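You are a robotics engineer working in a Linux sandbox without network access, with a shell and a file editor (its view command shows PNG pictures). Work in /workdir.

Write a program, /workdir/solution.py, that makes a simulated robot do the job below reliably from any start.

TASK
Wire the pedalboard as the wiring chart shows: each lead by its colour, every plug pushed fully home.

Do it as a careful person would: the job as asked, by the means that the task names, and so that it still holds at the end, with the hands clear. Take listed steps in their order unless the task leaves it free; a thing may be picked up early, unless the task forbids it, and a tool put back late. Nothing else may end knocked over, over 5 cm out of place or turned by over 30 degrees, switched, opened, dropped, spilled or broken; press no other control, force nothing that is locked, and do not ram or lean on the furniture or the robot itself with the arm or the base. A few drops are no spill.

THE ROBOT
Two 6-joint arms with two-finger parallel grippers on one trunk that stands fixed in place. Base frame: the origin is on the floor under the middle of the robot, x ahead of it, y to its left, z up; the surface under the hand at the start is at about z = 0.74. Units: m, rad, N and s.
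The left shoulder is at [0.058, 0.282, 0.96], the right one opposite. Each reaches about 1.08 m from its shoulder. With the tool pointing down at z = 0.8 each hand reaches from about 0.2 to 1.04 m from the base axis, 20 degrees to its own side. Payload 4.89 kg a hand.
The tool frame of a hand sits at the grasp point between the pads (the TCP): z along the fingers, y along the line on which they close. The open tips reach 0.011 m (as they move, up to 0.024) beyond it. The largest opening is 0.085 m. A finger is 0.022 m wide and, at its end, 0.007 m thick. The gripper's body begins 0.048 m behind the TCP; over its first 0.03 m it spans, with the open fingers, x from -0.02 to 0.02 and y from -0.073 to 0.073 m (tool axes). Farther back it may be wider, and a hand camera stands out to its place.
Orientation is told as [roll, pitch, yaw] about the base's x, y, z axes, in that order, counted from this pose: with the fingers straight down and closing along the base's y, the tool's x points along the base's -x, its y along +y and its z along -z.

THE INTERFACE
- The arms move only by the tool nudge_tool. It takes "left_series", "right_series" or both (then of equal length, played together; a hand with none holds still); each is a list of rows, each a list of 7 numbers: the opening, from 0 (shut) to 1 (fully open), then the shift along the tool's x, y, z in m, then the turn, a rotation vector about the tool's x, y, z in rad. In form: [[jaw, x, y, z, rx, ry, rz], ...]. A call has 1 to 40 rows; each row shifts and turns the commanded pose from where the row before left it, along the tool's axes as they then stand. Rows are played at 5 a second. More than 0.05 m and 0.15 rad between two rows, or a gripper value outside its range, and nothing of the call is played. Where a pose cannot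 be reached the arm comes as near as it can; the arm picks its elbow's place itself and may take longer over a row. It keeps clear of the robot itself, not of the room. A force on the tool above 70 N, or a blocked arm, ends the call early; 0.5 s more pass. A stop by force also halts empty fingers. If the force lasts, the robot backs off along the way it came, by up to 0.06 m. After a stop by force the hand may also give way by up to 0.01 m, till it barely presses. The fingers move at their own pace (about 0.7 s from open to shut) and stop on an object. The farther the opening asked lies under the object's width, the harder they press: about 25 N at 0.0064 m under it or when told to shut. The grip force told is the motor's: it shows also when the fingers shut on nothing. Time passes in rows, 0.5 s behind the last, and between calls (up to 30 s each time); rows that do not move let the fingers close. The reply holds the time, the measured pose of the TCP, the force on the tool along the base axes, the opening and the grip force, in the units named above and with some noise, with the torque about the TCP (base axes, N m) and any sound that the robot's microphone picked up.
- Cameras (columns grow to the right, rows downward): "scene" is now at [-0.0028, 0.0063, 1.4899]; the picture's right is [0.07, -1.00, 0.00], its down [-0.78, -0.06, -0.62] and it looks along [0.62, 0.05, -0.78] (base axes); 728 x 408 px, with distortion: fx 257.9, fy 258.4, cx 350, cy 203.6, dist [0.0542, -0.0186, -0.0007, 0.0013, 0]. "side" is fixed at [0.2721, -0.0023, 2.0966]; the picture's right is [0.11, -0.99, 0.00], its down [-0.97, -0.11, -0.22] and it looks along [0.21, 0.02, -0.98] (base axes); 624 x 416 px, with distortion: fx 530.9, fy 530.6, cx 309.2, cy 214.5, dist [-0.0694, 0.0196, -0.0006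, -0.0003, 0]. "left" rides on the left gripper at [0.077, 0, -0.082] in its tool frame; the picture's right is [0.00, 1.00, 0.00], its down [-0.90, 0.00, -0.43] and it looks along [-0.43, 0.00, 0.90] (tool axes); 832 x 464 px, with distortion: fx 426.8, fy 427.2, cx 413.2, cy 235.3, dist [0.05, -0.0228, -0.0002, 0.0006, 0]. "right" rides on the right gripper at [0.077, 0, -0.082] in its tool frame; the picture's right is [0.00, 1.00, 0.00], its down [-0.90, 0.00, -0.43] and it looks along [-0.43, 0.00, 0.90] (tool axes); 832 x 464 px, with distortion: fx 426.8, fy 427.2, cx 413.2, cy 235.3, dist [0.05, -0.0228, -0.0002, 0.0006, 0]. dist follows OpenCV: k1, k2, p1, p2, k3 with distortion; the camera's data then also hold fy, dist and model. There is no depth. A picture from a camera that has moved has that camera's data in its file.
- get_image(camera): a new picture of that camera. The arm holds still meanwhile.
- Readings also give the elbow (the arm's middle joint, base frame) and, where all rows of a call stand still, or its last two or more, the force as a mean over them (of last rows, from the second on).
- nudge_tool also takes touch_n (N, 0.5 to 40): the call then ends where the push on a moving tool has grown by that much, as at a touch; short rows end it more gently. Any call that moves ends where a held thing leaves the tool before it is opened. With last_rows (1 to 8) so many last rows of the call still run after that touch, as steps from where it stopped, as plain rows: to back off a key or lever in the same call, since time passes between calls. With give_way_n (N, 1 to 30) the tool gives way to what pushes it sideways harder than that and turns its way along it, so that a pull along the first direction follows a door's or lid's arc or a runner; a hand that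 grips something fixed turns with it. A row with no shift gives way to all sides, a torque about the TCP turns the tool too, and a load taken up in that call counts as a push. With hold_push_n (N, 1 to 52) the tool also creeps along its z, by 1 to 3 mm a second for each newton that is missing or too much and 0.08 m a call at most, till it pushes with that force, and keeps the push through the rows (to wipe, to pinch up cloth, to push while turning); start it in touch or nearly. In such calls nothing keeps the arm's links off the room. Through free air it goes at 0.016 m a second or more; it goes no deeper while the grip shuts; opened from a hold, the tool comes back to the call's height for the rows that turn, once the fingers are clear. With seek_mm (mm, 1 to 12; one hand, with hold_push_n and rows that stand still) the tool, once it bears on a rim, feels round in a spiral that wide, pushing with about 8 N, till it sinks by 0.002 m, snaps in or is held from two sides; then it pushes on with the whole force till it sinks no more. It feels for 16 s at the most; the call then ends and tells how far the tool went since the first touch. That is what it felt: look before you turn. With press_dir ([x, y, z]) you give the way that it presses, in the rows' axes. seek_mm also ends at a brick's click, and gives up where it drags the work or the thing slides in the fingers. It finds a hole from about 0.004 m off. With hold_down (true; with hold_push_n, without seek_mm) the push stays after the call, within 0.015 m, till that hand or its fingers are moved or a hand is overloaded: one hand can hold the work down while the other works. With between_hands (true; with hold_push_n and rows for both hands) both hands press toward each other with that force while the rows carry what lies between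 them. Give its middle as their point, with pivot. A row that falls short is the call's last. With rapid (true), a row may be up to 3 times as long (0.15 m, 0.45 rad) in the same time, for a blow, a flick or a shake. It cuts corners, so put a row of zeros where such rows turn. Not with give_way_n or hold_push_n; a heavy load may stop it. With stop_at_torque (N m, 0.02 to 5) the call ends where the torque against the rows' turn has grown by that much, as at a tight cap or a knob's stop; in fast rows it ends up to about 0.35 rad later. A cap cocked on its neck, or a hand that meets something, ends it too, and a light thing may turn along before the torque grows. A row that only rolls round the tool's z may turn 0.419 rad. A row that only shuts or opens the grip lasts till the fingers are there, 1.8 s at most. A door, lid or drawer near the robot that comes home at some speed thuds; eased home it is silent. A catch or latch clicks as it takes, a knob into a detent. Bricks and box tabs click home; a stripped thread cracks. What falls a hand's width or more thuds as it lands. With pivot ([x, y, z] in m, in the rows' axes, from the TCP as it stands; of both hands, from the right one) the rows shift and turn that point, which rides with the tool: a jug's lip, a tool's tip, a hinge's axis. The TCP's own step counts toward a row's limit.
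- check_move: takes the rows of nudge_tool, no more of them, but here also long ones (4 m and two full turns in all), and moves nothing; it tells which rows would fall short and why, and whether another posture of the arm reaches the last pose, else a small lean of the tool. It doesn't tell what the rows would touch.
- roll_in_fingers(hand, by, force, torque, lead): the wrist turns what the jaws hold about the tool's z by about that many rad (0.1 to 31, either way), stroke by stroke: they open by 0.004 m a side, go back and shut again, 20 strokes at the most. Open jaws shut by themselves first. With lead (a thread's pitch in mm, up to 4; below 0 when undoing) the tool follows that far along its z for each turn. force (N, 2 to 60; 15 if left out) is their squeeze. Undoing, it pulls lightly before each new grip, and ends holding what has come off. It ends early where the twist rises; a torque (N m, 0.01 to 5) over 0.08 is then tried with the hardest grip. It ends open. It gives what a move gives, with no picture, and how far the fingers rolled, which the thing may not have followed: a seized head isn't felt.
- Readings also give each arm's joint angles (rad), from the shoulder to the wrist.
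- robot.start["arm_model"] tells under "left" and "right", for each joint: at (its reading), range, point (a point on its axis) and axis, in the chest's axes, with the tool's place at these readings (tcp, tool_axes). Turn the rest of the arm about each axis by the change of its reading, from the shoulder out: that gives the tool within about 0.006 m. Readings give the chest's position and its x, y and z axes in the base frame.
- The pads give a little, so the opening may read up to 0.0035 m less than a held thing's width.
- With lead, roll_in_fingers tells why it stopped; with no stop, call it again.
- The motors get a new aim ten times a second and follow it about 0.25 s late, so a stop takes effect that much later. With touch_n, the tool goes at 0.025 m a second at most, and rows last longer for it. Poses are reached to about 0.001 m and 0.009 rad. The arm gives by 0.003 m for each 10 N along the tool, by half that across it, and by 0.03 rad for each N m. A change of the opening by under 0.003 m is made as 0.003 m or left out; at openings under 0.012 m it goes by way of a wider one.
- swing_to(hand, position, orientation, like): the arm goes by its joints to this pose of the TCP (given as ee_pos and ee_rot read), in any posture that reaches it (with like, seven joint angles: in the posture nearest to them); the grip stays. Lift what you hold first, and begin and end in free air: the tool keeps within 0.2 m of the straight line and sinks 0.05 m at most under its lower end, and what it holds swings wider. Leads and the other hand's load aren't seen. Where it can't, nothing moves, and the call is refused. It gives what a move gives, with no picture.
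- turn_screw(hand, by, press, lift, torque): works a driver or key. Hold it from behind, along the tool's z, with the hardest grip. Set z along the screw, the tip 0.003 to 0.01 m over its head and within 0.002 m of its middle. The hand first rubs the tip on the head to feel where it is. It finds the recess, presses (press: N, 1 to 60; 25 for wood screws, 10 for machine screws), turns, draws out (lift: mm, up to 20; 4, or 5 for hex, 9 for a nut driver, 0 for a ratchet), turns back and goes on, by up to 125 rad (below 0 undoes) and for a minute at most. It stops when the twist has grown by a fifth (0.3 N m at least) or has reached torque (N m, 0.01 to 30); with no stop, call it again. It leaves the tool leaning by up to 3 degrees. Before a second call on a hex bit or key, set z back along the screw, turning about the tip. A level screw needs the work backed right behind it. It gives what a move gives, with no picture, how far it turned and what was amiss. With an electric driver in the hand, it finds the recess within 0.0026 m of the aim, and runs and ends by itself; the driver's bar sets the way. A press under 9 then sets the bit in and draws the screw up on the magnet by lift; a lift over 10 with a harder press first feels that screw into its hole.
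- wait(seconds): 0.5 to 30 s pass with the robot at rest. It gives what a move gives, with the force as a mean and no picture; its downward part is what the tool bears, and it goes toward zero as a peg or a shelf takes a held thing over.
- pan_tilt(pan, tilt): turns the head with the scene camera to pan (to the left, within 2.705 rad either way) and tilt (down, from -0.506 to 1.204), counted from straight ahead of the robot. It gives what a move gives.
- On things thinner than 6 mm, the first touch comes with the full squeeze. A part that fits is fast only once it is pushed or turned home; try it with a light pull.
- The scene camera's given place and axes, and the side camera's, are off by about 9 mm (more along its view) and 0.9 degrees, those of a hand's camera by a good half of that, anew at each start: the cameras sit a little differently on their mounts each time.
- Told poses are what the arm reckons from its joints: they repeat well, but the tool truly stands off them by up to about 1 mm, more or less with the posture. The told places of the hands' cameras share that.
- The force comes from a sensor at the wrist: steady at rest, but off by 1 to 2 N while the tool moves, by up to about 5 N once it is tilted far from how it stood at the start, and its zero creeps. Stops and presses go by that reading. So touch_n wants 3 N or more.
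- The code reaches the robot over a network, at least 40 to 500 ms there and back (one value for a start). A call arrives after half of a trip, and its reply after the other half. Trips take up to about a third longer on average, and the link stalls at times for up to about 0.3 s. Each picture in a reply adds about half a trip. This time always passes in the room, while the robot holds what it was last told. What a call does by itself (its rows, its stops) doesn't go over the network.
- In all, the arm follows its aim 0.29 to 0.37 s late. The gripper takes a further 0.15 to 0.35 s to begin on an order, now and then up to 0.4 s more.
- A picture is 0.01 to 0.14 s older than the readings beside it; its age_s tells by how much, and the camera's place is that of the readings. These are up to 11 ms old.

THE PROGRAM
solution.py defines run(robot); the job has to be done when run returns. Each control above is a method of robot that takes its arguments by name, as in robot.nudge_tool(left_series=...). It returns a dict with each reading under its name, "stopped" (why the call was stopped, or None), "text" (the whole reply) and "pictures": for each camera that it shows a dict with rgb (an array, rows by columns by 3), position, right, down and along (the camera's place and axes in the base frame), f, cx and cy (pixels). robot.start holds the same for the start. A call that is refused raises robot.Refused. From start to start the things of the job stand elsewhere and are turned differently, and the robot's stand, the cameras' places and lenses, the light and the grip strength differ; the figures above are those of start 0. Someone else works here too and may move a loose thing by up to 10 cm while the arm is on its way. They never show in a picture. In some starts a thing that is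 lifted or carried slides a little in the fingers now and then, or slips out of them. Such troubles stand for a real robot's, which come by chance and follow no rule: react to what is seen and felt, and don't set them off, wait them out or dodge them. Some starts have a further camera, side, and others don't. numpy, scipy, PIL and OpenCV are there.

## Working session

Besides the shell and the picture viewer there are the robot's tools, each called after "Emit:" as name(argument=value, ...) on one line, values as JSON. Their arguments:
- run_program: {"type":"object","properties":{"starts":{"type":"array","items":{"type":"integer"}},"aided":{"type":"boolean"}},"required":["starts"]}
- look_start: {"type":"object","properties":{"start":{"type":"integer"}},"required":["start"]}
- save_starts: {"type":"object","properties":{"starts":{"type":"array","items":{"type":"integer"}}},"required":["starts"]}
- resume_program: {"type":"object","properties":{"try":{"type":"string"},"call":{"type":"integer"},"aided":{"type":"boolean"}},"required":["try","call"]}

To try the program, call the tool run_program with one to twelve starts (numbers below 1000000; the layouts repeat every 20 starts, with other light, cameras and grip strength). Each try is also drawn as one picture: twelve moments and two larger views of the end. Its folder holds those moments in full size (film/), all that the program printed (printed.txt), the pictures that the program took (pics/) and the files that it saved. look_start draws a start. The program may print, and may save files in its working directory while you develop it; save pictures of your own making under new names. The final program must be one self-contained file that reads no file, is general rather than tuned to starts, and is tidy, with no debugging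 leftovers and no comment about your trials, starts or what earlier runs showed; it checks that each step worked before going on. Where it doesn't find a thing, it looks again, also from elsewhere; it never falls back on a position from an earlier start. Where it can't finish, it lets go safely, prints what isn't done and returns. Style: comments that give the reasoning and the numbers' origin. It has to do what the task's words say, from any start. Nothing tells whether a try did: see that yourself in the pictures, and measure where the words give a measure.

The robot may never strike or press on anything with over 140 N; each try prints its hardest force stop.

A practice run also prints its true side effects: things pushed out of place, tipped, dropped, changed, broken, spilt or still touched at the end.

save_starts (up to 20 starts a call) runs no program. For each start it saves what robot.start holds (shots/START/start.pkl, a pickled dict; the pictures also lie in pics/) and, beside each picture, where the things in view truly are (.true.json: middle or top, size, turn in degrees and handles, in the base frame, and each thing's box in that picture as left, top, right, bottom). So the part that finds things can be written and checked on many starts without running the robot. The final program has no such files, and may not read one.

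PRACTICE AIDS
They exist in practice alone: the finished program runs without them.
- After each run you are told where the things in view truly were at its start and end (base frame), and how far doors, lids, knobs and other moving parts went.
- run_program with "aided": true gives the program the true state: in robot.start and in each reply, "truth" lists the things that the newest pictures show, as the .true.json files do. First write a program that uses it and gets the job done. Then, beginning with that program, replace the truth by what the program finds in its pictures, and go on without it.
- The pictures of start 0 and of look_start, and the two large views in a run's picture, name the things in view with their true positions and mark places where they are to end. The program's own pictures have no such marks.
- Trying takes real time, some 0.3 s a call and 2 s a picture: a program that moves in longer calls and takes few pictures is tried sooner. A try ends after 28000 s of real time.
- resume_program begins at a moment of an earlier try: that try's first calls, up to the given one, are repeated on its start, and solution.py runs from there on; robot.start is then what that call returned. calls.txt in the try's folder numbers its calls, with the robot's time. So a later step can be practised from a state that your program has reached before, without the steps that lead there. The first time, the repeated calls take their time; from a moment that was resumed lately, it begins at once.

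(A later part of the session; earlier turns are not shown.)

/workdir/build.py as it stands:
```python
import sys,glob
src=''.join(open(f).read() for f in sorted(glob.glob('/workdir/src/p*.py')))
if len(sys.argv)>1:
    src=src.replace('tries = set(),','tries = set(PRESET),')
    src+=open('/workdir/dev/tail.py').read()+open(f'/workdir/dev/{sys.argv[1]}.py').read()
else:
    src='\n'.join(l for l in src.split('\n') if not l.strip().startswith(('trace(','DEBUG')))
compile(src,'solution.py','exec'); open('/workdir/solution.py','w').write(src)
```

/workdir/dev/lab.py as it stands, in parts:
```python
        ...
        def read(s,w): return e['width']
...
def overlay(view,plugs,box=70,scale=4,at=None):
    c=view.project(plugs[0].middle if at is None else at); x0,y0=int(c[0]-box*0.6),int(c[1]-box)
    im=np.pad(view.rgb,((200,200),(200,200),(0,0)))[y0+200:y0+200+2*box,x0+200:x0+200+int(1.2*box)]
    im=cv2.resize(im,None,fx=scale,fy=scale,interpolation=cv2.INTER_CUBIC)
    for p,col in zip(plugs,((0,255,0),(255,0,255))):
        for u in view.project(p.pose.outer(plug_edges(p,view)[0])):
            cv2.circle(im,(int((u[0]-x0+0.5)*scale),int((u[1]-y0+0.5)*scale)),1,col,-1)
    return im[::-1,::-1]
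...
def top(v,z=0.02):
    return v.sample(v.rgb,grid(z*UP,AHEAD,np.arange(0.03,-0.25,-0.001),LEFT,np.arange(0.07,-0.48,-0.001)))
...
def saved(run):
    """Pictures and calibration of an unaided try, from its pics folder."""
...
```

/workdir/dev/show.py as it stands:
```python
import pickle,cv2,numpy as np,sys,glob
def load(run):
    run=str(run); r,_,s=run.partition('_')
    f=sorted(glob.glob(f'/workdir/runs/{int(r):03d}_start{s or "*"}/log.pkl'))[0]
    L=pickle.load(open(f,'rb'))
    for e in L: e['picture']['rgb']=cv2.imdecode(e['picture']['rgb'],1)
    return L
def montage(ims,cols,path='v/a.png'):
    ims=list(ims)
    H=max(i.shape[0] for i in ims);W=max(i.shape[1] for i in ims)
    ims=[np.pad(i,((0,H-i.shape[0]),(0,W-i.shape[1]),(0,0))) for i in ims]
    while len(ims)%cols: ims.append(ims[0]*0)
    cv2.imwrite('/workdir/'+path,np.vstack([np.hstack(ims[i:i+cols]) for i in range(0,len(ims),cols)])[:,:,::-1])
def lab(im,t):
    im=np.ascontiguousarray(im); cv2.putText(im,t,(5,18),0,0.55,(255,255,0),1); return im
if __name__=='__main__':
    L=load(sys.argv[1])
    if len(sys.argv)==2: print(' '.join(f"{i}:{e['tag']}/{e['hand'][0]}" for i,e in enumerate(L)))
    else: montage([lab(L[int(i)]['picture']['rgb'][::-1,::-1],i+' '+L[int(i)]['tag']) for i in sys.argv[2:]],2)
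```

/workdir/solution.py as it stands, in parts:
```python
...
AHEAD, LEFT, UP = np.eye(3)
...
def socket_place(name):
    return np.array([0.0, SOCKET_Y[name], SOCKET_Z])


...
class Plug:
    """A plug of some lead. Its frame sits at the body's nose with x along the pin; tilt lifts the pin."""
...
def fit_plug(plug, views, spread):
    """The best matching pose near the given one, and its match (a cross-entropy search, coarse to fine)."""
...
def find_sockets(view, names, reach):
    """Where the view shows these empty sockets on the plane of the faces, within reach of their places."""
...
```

```bash
cd /workdir; python3 build.py; cmp solution.py final_023.py && echo restored; cat > /tmp/a.py <<'E'
exec(open('/workdir/dev/lab.py').read())
V=saved('023_start51232')
ims=[]
for n in (391,400,406,411,420,429):
    v=V[n]; f=find_sockets(v,['SUPPLY 9 V'],0.003)
    p=Plug('yellow',socket_place('SUPPLY 9 V')-0.022*AHEAD)
    q,m=fit_plug(p,[v],(0.003,0.002,0.003,0.02,0.06))
    print(n,v.camera.place*1000,{k:(a-socket_place(k))*1000 for k,a in f.items()},(q.nose-socket_place('SUPPLY 9 V'))*1000,np.degrees([q.yaw,q.tilt]),round(m,2))
    im=overlay(v,[q],box=75,scale=3,at=socket_place('SUPPLY 9 V')-0.015*AHEAD)
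    ims.append(np.clip(im*1.6,0,255).astype(np.uint8))
montage(ims,6)
E
python3 /tmp/a.py
```

```text
restored
391 [-135.8 -113.1  134.2] {'SUPPLY 9 V': array([0., 0., 0.])} [-19.8  -0.1   2.6] [-0.4  0.9] 0.64
400 [-136.1 -114.3  132.4] {'SUPPLY 9 V': array([0., 0., 0.])} [-22.3   0.5   0.1] [0.6 2. ] 0.62
406 [-133.4 -114.5  137.6] {'SUPPLY 9 V': array([0., 0., 0.])} [-22.2  -0.7  -0.1] [0.1 0.5] 0.62
411 [-132.1 -113.4  137.7] {'SUPPLY 9 V': array([0. , 0.2, 0.2])} [-21.8   0.4   0.2] [ 0.2 -0.1] 0.62
420 [-133.4 -113.3  138. ] {'SUPPLY 9 V': array([0., 0., 0.])} [-22.3   0.2   0.4] [0.2 3. ] 0.62
429 [-128.5 -112.5  141.8] {'SUPPLY 9 V': array([0. , 0. , 0.2])} [-22.8  -0.4  -0.2] [0.3 2.6] 0.63
```

View /workdir/v/a.png

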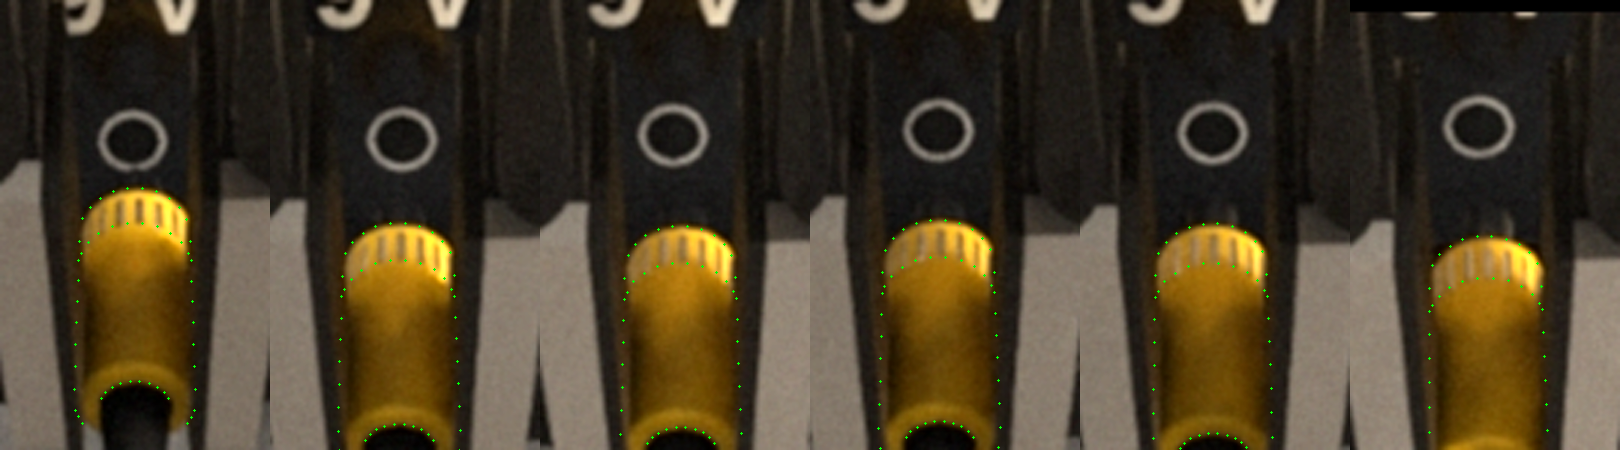

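Emit:
run_program(starts=[318420,77301,905562,240983,611744,13705,482167,850029,356191,729034,168876,594912], aided=false)

```text
start 318420: the program ran to its end; ended at 729 s after 457 calls; force stops 0; side effects: none; picture: runs/026_start318420/film.png
truly, at the start (base frame, m): yellow lead middle [0.537, 0.137, 0.743]; yellow plug middle [0.645, 0.197, 0.746], turned -90.0 degrees; yellow plug middle [0.642, 0.077, 0.746], turned -91.0 degrees; red lead middle [0.49, 0.078, 0.744]; red plug middle [0.609, 0.139, 0.747], turned -84.0 degrees; red plug middle [0.606, 0.021, 0.747], turned -91.0 degrees; white lead middle [0.448, 0.072, 0.745]; white plug middle [0.567, 0.099, 0.746], turned -106.0 degrees; white plug middle [0.533, -0.02, 0.746], turned -111.0 degrees; blue lead middle [0.503, -0.178, 0.743]; blue plug middle [0.61, -0.102, 0.747], turned -82.0 degrees; blue plug middle [0.626, -0.221, 0.747], turned -82.0 degrees; wiring chart middle [0.907, 0.005, 0.885], turned -90.0 degrees
truly, at the end (base frame, m): yellow lead middle [0.565, 0.14, 0.76]; yellow plug middle [0.67, 0.18, 0.781], turned -90.0 degrees; yellow plug middle [0.67, 0.107, 0.781], turned -90.0 degrees; red lead middle [0.574, 0.106, 0.765]; red plug middle [0.676, 0.22, 0.781], turned -90.0 degrees; red plug middle [0.676, -0.011, 0.781], turned -90.0 degrees; white lead middle [0.565, 0.006, 0.762]; white plug middle [0.67, 0.059, 0.781], turned -90.0 degrees; white plug middle [0.67, -0.05, 0.781], turned -90.0 degrees; blue lead middle [0.561, -0.132, 0.761]; blue plug middle [0.676, -0.089, 0.781], turned -90.0 degrees; blue plug middle [0.676, -0.173, 0.781], turned -90.0 degrees; flannel middle [0.618, -0.702, 0.764], its own corners [[0.657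, -0.702, 0.741], [0.612, -0.792, 0.741], [0.588, -0.735, 0.741], [0.606, -0.557, 0.741]], 23% lying open
All eight plugs are home.

start 77301: the program ran to its end; ended at 727 s after 436 calls; force stops 0; side effects: none; picture: runs/026_start77301/film.png
truly, at the start (base frame, m): yellow lead middle [0.567, 0.175, 0.742]; yellow plug middle [0.628, 0.281, 0.746], turned -59.0 degrees; yellow plug middle [0.689, 0.178, 0.746], turned -59.0 degrees; red lead middle [0.655, 0.078, 0.743]; red plug middle [0.776, 0.128, 0.747], turned -95.0 degrees; red plug middle [0.766, 0.009, 0.747], turned -95.0 degrees; white lead middle [0.617, -0.083, 0.743]; white plug middle [0.73, -0.034, 0.746], turned -96.0 degrees; white plug middle [0.717, -0.154, 0.746], turned -96.0 degrees; blue lead middle [0.625, -0.15, 0.744]; blue plug middle [0.743, -0.1, 0.747], turned -94.0 degrees; blue plug middle [0.739, -0.22, 0.747], turned -95.0 degrees
truly, at the end (base frame, m): yellow lead middle [0.715, 0.141, 0.761]; yellow plug middle [0.82, 0.18, 0.781], turned -90.0 degrees; yellow plug middle [0.82, 0.107, 0.781], turned -90.0 degrees; red lead middle [0.726, 0.105, 0.76]; red plug middle [0.826, 0.22, 0.781], turned -90.0 degrees; red plug middle [0.826, -0.011, 0.781], turned -90.0 degrees; white lead middle [0.718, -0.013, 0.761]; white plug middle [0.82, 0.059, 0.781], turned -90.0 degrees; white plug middle [0.82, -0.05, 0.781], turned -90.0 degrees; blue lead middle [0.711, -0.126, 0.762]; blue plug middle [0.826, -0.089, 0.781], turned -90.0 degrees; blue plug middle [0.826, -0.173, 0.781], turned -90.0 degrees
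All eight plugs are home.

start 905562: the program ran to its end; ended at 688 s after 437 calls; force stops 0; side effects: none; picture: runs/026_start905562/film.png
truly, at the start (base frame, m): yellow lead middle [0.576, 0.215, 0.742]; yellow plug middle [0.696, 0.239, 0.746], turned -108.0 degrees; yellow plug middle [0.659, 0.126, 0.746], turned -108.0 degrees; red lead middle [0.652, 0.022, 0.744]; red plug middle [0.77, 0.082, 0.747], turned -89.0 degrees; red plug middle [0.768, -0.038, 0.747], turned -91.0 degrees; white lead middle [0.685, -0.073, 0.743]; white plug middle [0.787, -0.006, 0.746], turned -86.0 degrees; white plug middle [0.796, -0.125, 0.746], turned -86.0 degrees; blue lead middle [0.629, -0.207, 0.743]; blue plug middle [0.7, -0.097, 0.747], turned -59.0 degrees; blue plug middle [0.76, -0.2, 0.747], turned -60.0 degrees
truly, at the end (base frame, m): yellow lead middle [0.715, 0.145, 0.76]; yellow plug middle [0.82, 0.18, 0.781], turned -90.0 degrees; yellow plug middle [0.82, 0.107, 0.781], turned -90.0 degrees; red lead middle [0.724, 0.105, 0.766]; red plug middle [0.826, 0.22, 0.781], turned -90.0 degrees; red plug middle [0.826, -0.011, 0.781], turned -90.0 degrees; white lead middle [0.715, 0.003, 0.76]; white plug middle [0.82, 0.059, 0.781], turned -90.0 degrees; white plug middle [0.82, -0.05, 0.781], turned -90.0 degrees; blue lead middle [0.711, -0.13, 0.76]; blue plug middle [0.826, -0.089, 0.781], turned -90.0 degrees; blue plug middle [0.826, -0.173, 0.781], turned -90.0 degrees
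All eight plugs are home.

start 240983: the program ran to its end; ended at 675 s after 429 calls; force stops 0; side effects: none; picture: runs/026_start240983/film.png
truly, at the start (base frame, m): yellow lead middle [0.472, -0.028, 0.742]; yellow plug middle [0.535, 0.082, 0.746], turned -58.0 degrees; yellow plug middle [0.59, -0.023, 0.746], turned -57.0 degrees; red lead middle [0.499, -0.016, 0.744]; red plug middle [0.617, 0.038, 0.747], turned -92.0 degrees; red plug middle [0.613, -0.081, 0.747], turned -94.0 degrees; white lead middle [0.509, -0.152, 0.743]; white plug middle [0.627, -0.12, 0.746], turned -104.0 degrees; white plug middle [0.598, -0.236, 0.746], turned -104.0 degrees; blue lead middle [0.554, -0.365, 0.743]; blue plug middle [0.672, -0.306, 0.747], turned -91.0 degrees; blue plug middle [0.67, -0.426, 0.747], turned -91.0 degrees
truly, at the end (base frame, m): yellow lead middle [0.615, 0.044, 0.761]; yellow plug middle [0.72, 0.08, 0.781], turned -90.0 degrees; yellow plug middle [0.72, 0.007, 0.781], turned -90.0 degrees; red lead middle [0.628, -0.007, 0.767]; red plug middle [0.726, 0.12, 0.781], turned -89.0 degrees; red plug middle [0.726, -0.111, 0.781], turned -90.0 degrees; white lead middle [0.615, -0.096, 0.761]; white plug middle [0.72, -0.041, 0.781], turned -90.0 degrees; white plug middle [0.72, -0.15, 0.781], turned -90.0 degrees; blue lead middle [0.611, -0.23, 0.76]; blue plug middle [0.726, -0.189, 0.781], turned -90.0 degrees; blue plug middle [0.726, -0.273, 0.781], turned -90.0 degrees
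All eight plugs are home.

start 611744: the program ran to its end; ended at 806 s after 429 calls; force stops 0; side effects: none; picture: runs/026_start611744/film.png
truly, at the start (base frame, m): yellow lead middle [0.652, -0.006, 0.744]; yellow plug middle [0.719, 0.09, 0.746], turned -69.0 degrees; yellow plug middle [0.78, -0.016, 0.746], turned -65.0 degrees; red lead middle [0.641, -0.013, 0.743]; red plug middle [0.759, 0.049, 0.747], turned -87.0 degrees; red plug middle [0.757, -0.071, 0.747], turned -88.0 degrees; white lead middle [0.611, -0.142, 0.743]; white plug middle [0.729, -0.108, 0.746], turned -103.0 degrees; white plug middle [0.701, -0.225, 0.746], turned -103.0 degrees; blue lead middle [0.668, -0.35, 0.743]; blue plug middle [0.779, -0.28, 0.747], turned -85.0 degrees; blue plug middle [0.79, -0.4, 0.747], turned -85.0 degrees
truly, at the end (base frame, m): yellow lead middle [0.715, 0.048, 0.761]; yellow plug middle [0.82, 0.08, 0.781], turned -90.0 degrees; yellow plug middle [0.82, 0.007, 0.781], turned -90.0 degrees; red lead middle [0.726, -0.002, 0.766]; red plug middle [0.826, 0.12, 0.781], turned -90.0 degrees; red plug middle [0.826, -0.111, 0.781], turned -90.0 degrees; white lead middle [0.715, -0.097, 0.76]; white plug middle [0.82, -0.041, 0.781], turned -90.0 degrees; white plug middle [0.82, -0.15, 0.781], turned -90.0 degrees; blue lead middle [0.711, -0.23, 0.761]; blue plug middle [0.826, -0.189, 0.781], turned -90.0 degrees; blue plug middle [0.826, -0.273, 0.781], turned -90.0 degrees
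All eight plugs are home.

start 13705: the program ran to its end; ended at 730 s after 446 calls; force stops 0; side effects: none; picture: runs/026_start13705/film.png
truly, at the start (base frame, m): yellow lead middle [0.452, 0.432, 0.743]; yellow plug middle [0.573, 0.412, 0.746], turned -129.0 degrees; yellow plug middle [0.498, 0.318, 0.746], turned -129.0 degrees; red lead middle [0.452, 0.185, 0.743]; red plug middle [0.572, 0.238, 0.747], turned -93.0 degrees; red plug middle [0.566, 0.118, 0.747], turned -94.0 degrees; white lead middle [0.462, 0.16, 0.744]; white plug middle [0.583, 0.18, 0.746], turned -110.0 degrees; white plug middle [0.542, 0.068, 0.746], turned -110.0 degrees; blue lead middle [0.42, -0.094, 0.742]; blue plug middle [0.531, -0.025, 0.747], turned -85.0 degrees; blue plug middle [0.541, -0.143, 0.747], turned -85.0 degrees; wiring chart middle [0.908, 0.129, 0.885], turned -88.0 degrees
truly, at the end (base frame, m): yellow lead middle [0.565, 0.241, 0.761]; yellow plug middle [0.67, 0.28, 0.781], turned -90.0 degrees; yellow plug middle [0.67, 0.207, 0.781], turned -90.0 degrees; red lead middle [0.576, 0.204, 0.76]; red plug middle [0.676, 0.32, 0.781], turned -90.0 degrees; red plug middle [0.676, 0.089, 0.781], turned -90.0 degrees; white lead middle [0.565, 0.106, 0.761]; white plug middle [0.67, 0.159, 0.782], turned -90.0 degrees; white plug middle [0.67, 0.05, 0.781], turned -90.0 degrees; blue lead middle [0.561, -0.03, 0.761]; blue plug middle [0.676, 0.011, 0.781], turned -90.0 degrees; blue plug middle [0.676, -0.073, 0.781], turned -90.0 degrees; flannel middle [0.618, -0.602, 0.764], its own corners [[0.657, -0.602, 0.741], [0.612, -0.692, 0.741], [0.588, -0.635, 0.741], [0.606, -0.457, 0.741]], 23% lying open
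All eight plugs are home.

start 482167: the program ran to its end; ended at 1253 s after 817 calls; force stops 0; side effects: none; picture: runs/026_start482167/film.png
truly, at the start (base frame, m): yellow lead middle [0.717, 0.341, 0.743]; yellow plug middle [0.837, 0.366, 0.746], turned -108.0 degrees; yellow plug middle [0.8, 0.251, 0.746], turned -108.0 degrees; red lead middle [0.69, -0.063, 0.744]; red plug middle [0.779, 0.034, 0.747], turned -67.0 degrees; red plug middle [0.819, -0.077, 0.747], turned -71.0 degrees; white lead middle [0.712, 0.046, 0.743]; white plug middle [0.817, 0.112, 0.746], turned -86.0 degrees; white plug middle [0.819, -0.008, 0.746], turned -86.0 degrees; blue lead middle [0.657, -0.255, 0.743]; blue plug middle [0.781, -0.213, 0.747], turned -99.0 degrees; blue plug middle [0.763, -0.332, 0.747], turned -99.0 degrees
truly, at the end (base frame, m): yellow lead middle [0.765, 0.141, 0.761]; yellow plug middle [0.87, 0.18, 0.781], turned -90.0 degrees; yellow plug middle [0.87, 0.107, 0.781], turned -90.0 degrees; red lead middle [0.775, 0.105, 0.76]; red plug middle [0.876, 0.22, 0.781], turned -90.0 degrees; red plug middle [0.873, -0.011, 0.781], turned -90.0 degrees; white lead middle [0.822, -0.001, 0.794]; white plug middle [0.87, 0.059, 0.781], turned -90.0 degrees; white plug middle [0.87, -0.049, 0.781], turned -93.0 degrees; blue lead middle [0.761, -0.13, 0.76]; blue plug middle [0.876, -0.089, 0.781], turned -90.0 degrees; blue plug middle [0.876, -0.173, 0.781], turned -90.0 degrees
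Not done: DRIVE IN

start 850029: the program ran to its end; ended at 714 s after 433 calls; force stops 0; side effects: none; picture: runs/026_start850029/film.png
truly, at the start (base frame, m): yellow lead middle [0.388, 0.077, 0.737]; yellow plug middle [0.461, 0.18, 0.746], turned -65.0 degrees; yellow plug middle [0.509, 0.058, 0.746], turned -67.0 degrees; red lead middle [0.491, 0.074, 0.743]; red plug middle [0.611, 0.126, 0.747], turned -94.0 degrees; red plug middle [0.603, 0.006, 0.747], turned -94.0 degrees; white lead middle [0.523, -0.112, 0.743]; white plug middle [0.642, -0.083, 0.746], turned -105.0 degrees; white plug middle [0.61, -0.198, 0.746], turned -105.0 degrees; blue lead middle [0.468, -0.324, 0.743]; blue plug middle [0.587, -0.268, 0.747], turned -92.0 degrees; blue plug middle [0.583, -0.388, 0.747], turned -92.0 degrees; wiring chart middle [0.905, -0.047, 0.885], turned -92.0 degrees
truly, at the end (base frame, m): yellow lead middle [0.565, 0.094, 0.76]; yellow plug middle [0.67, 0.13, 0.781], turned -90.0 degrees; yellow plug middle [0.67, 0.057, 0.781], turned -90.0 degrees; red lead middle [0.574, 0.055, 0.765]; red plug middle [0.676, 0.17, 0.781], turned -90.0 degrees; red plug middle [0.676, -0.061, 0.781], turned -90.0 degrees; white lead middle [0.566, -0.041, 0.761]; white plug middle [0.67, 0.01, 0.781], turned -91.0 degrees; white plug middle [0.67, -0.1, 0.781], turned -90.0 degrees; blue lead middle [0.561, -0.18, 0.761]; blue plug middle [0.676, -0.139, 0.781], turned -90.0 degrees; blue plug middle [0.676, -0.223, 0.781], turned -90.0 degrees; flannel middle [0.618, -0.752, 0.764], its own corners [[0.657, -0.751, 0.741], [0.612, -0.841, 0.741], [0.588, -0.784, 0.741], [0.606, -0.607, 0.741]], 23% lying open
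All eight plugs are home.

start 356191: the program ran to its end; ended at 706 s after 422 calls; force stops 0; side effects: none; picture: runs/026_start356191/film.png
truly, at the start (base frame, m): yellow lead middle [0.728, 0.432, 0.743]; yellow plug middle [0.85, 0.426, 0.746], turned -122.0 degrees; yellow plug middle [0.786, 0.324, 0.746], turned -122.0 degrees; red lead middle [0.707, 0.185, 0.744]; red plug middle [0.815, 0.258, 0.747], turned -83.0 degrees; red plug middle [0.831, 0.139, 0.747], turned -84.0 degrees; white lead middle [0.716, 0.145, 0.743]; white plug middle [0.835, 0.181, 0.746], turned -103.0 degrees; white plug middle [0.804, 0.063, 0.746], turned -103.0 degrees; blue lead middle [0.708, -0.192, 0.743]; blue plug middle [0.818, -0.122, 0.747], turned -85.0 degrees; blue plug middle [0.829, -0.241, 0.747], turned -85.0 degrees
truly, at the end (base frame, m): yellow lead middle [0.765, 0.241, 0.762]; yellow plug middle [0.87, 0.28, 0.781], turned -90.0 degrees; yellow plug middle [0.87, 0.207, 0.781], turned -90.0 degrees; red lead middle [0.775, 0.205, 0.763]; red plug middle [0.876, 0.32, 0.781], turned -90.0 degrees; red plug middle [0.876, 0.089, 0.781], turned -90.0 degrees; white lead middle [0.765, 0.102, 0.76]; white plug middle [0.87, 0.159, 0.781], turned -90.0 degrees; white plug middle [0.87, 0.05, 0.781], turned -90.0 degrees; blue lead middle [0.761, -0.03, 0.76]; blue plug middle [0.876, 0.011, 0.781], turned -90.0 degrees; blue plug middle [0.876, -0.073, 0.781], turned -90.0 degrees
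All eight plugs are home.

start 729034: the program ran to its end; ended at 679 s after 434 calls; force stops 0; side effects: none; picture: runs/026_start729034/film.png
truly, at the start (base frame, m): yellow lead middle [0.598, 0.342, 0.743]; yellow plug middle [0.72, 0.35, 0.746], turned -116.0 degrees; yellow plug middle [0.668, 0.242, 0.746], turned -116.0 degrees; red lead middle [0.525, 0.101, 0.744]; red plug middle [0.634, 0.172, 0.747], turned -83.0 degrees; red plug middle [0.649, 0.055, 0.747], turned -87.0 degrees; white lead middle [0.554, 0.036, 0.743]; white plug middle [0.654, 0.107, 0.746], turned -84.0 degrees; white plug middle [0.667, -0.012, 0.746], turned -84.0 degrees; blue lead middle [0.479, -0.234, 0.742]; blue plug middle [0.602, -0.189, 0.747], turned -97.0 degrees; blue plug middle [0.587, -0.307, 0.747], turned -97.0 degrees; wiring chart middle [0.952, -0.028, 0.885], turned -90.0 degrees
truly, at the end (base frame, m): yellow lead middle [0.615, 0.142, 0.762]; yellow plug middle [0.72, 0.18, 0.781], turned -90.0 degrees; yellow plug middle [0.72, 0.107, 0.781], turned -90.0 degrees; red lead middle [0.625, 0.105, 0.763]; red plug middle [0.726, 0.22, 0.781], turned -90.0 degrees; red plug middle [0.726, -0.011, 0.781], turned -90.0 degrees; white lead middle [0.615, 0.003, 0.76]; white plug middle [0.72, 0.059, 0.781], turned -90.0 degrees; white plug middle [0.72, -0.05, 0.781], turned -90.0 degrees; blue lead middle [0.611, -0.131, 0.761]; blue plug middle [0.726, -0.089, 0.781], turned -90.0 degrees; blue plug middle [0.726, -0.173, 0.781], turned -90.0 degrees; flannel middle [0.668, -0.702, 0.764], its own corners [[0.707, -0.702, 0.741], [0.662, -0.792, 0.741], [0.638, -0.735, 0.741], [0.656, -0.557, 0.741]], 23% lying open
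All eight plugs are home.

start 168876: the program ran to its end; ended at 767 s after 434 calls; force stops 0; side effects: none; picture: runs/026_start168876/film.png
truly, at the start (base frame, m): yellow lead middle [0.693, 0.316, 0.743]; yellow plug middle [0.816, 0.311, 0.746], turned -122.0 degrees; yellow plug middle [0.752, 0.209, 0.746], turned -122.0 degrees; red lead middle [0.629, 0.044, 0.743]; red plug middle [0.733, 0.124, 0.747], turned -80.0 degrees; red plug middle [0.754, 0.006, 0.747], turned -80.0 degrees; white lead middle [0.652, -0.174, 0.744]; white plug middle [0.706, -0.074, 0.746], turned -52.0 degrees; white plug middle [0.78, -0.169, 0.746], turned -52.0 degrees; blue lead middle [0.58, -0.125, 0.742]; blue plug middle [0.708, -0.149, 0.747], turned -128.0 degrees; blue plug middle [0.635, -0.244, 0.747], turned -128.0 degrees
truly, at the end (base frame, m): yellow lead middle [0.715, 0.092, 0.762]; yellow plug middle [0.819, 0.13, 0.782], turned -90.0 degrees; yellow plug middle [0.82, 0.057, 0.781], turned -90.0 degrees; red lead middle [0.726, 0.055, 0.761]; red plug middle [0.826, 0.17, 0.781], turned -90.0 degrees; red plug middle [0.826, -0.061, 0.781], turned -90.0 degrees; white lead middle [0.718, -0.03, 0.762]; white plug middle [0.82, 0.009, 0.781], turned -90.0 degrees; white plug middle [0.82, -0.1, 0.781], turned -90.0 degrees; blue lead middle [0.711, -0.18, 0.761]; blue plug middle [0.826, -0.139, 0.781], turned -90.0 degrees; blue plug middle [0.826, -0.223, 0.781], turned -90.0 degrees
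All eight plugs are home.

start 594912: the program ran to its end; ended at 919 s after 467 calls; force stops 0; side effects: none; picture: runs/026_start594912/film.png
truly, at the start (base frame, m): yellow lead middle [0.607, 0.113, 0.743]; yellow plug middle [0.723, 0.153, 0.746], turned -100.0 degrees; yellow plug middle [0.702, 0.036, 0.746], turned -101.0 degrees; red lead middle [0.663, 0.054, 0.743]; red plug middle [0.784, 0.103, 0.747], turned -95.0 degrees; red plug middle [0.773, -0.017, 0.747], turned -95.0 degrees; white lead middle [0.681, -0.15, 0.744]; white plug middle [0.765, -0.06, 0.746], turned -72.0 degrees; white plug middle [0.801, -0.176, 0.746], turned -73.0 degrees; blue lead middle [0.631, -0.248, 0.743]; blue plug middle [0.762, -0.251, 0.747], turned -120.0 degrees; blue plug middle [0.705, -0.358, 0.747], turned -120.0 degrees
truly, at the end (base frame, m): yellow lead middle [0.765, 0.095, 0.762]; yellow plug middle [0.87, 0.13, 0.781], turned -90.0 degrees; yellow plug middle [0.87, 0.057, 0.782], turned -90.0 degrees; red lead middle [0.776, 0.055, 0.76]; red plug middle [0.876, 0.17, 0.781], turned -90.0 degrees; red plug middle [0.876, -0.061, 0.781], turned -90.0 degrees; white lead middle [0.768, -0.062, 0.762]; white plug middle [0.87, 0.009, 0.781], turned -90.0 degrees; white plug middle [0.87, -0.1, 0.78], turned -89.0 degrees; blue lead middle [0.762, -0.174, 0.76]; blue plug middle [0.876, -0.139, 0.781], turned -90.0 degrees; blue plug middle [0.876, -0.223, 0.781], turned -90.0 degrees
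All eight plugs are home.
```

```bash
cd /workdir; cat runs/026_start482167/printed.txt; cat > /tmp/a.py <<'E'
exec(open('/workdir/dev/lab.py').read())
V=saved('026_start482167')
ns=sorted(V)[10:]
print(' '.join('%d%s:%.0f'%(n,'',V[n].camera.place[2]*100) for n in ns))
first=[n for n in ns if abs(V[n].camera.place[0]+0.173)<0.02 and V[n].camera.place[2]>0.36]
print(first)
ims=[]
for a,b in zip(first[::2],first[1::2]):
    l,r=sorted((V[a],V[b]),key=lambda v:-v.camera.place[1])
    ims.append(lab(np.hstack([top(l)[:,:275],top(r)[:,275:]]),str(a)))
montage(ims[:12],3)
E
python3 /tmp/a.py
```

```text
Not done: DRIVE IN
48:40 52:39 55:45 59:44 62:39 66:38 71:20 75:18 86:12 104:39 108:40 111:44 115:45 118:38 121:40 126:21 129:20 140:13 157:40 160:39 163:45 167:44 170:39 173:38 178:22 181:20 191:14 209:40 212:39 215:45 218:44 222:39 225:38 230:21 233:19 243:12 259:39 262:40 265:44 268:45 271:38 275:39 279:20 282:18 292:12 306:39 309:40 312:44 316:45 319:38 322:39 326:21 329:18 339:12 353:39 356:40 359:44 362:45 365:38 369:39 373:22 376:19 386:14 401:40 404:39 407:45 411:44 414:39 417:38 421:21 424:19 434:14 450:40 453:39 456:45 459:44 462:39 465:38 469:24 472:22 488:39 491:40 494:44 497:45 500:38 504:39 508:24 511:22 526:39 530:40 533:44 536:45 539:38 542:39 546:24 549:22 565:39 568:40 571:44 574:45 577:38 580:39 584:24 587:24 592:23 595:23 598:24 601:22 616:39 619:40 622:44 625:45 629:38 632:39 636:24 639:22 654:39 657:40 660:44 664:45 667:38 670:40 674:24 677:22 692:39 695:40 699:44 702:45 705:38 708:39 712:24 715:22 730:39 733:40 737:44 740:45 743:38 746:39 750:24 753:22 768:39 771:40 774:44 778:45 781:38 784:39 788:24 791:22 806:39 809:40 812:44 815:45 819:38 822:40 826:24 829:22 844:39 847:40 850:44 853:45 856:38 859:39 864:24 867:24 871:23 874:23
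[48, 52, 104, 108, 157, 160, 209, 212, 259, 262, 306, 309, 353, 356, 401, 404, 450, 453, 488, 491, 526, 530, 565, 568, 616, 619, 654, 657, 692, 695, 730, 733, 768, 771, 806, 809, 844, 847]
```

View /workdir/v/a.png

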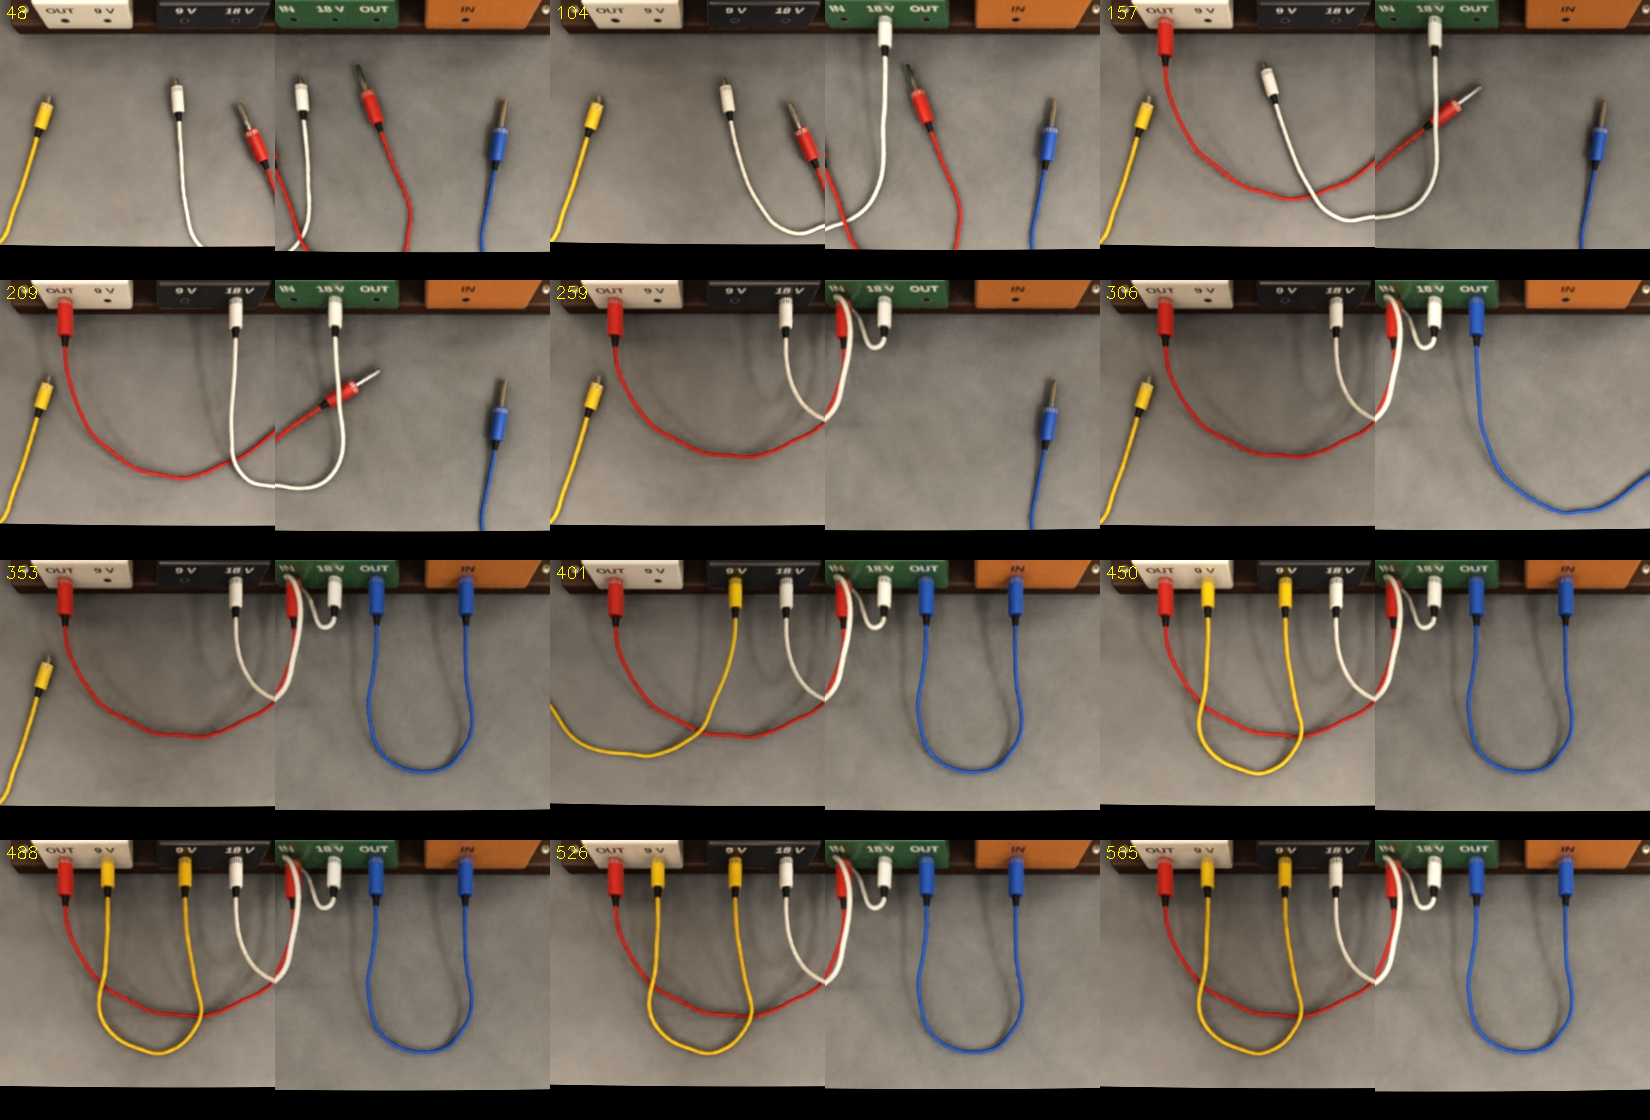

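```bash
cd /workdir; cat > /tmp/a.py <<'E'
exec(open('/workdir/dev/lab.py').read())
V=saved('026_start482167')
montage([lab(V[n].rgb[::-1,::-1][40:440,216:616],str(n)) for n in (230,233,243,469,472,829)],3)
E
python3 /tmp/a.py
```

```text
(no output)
```

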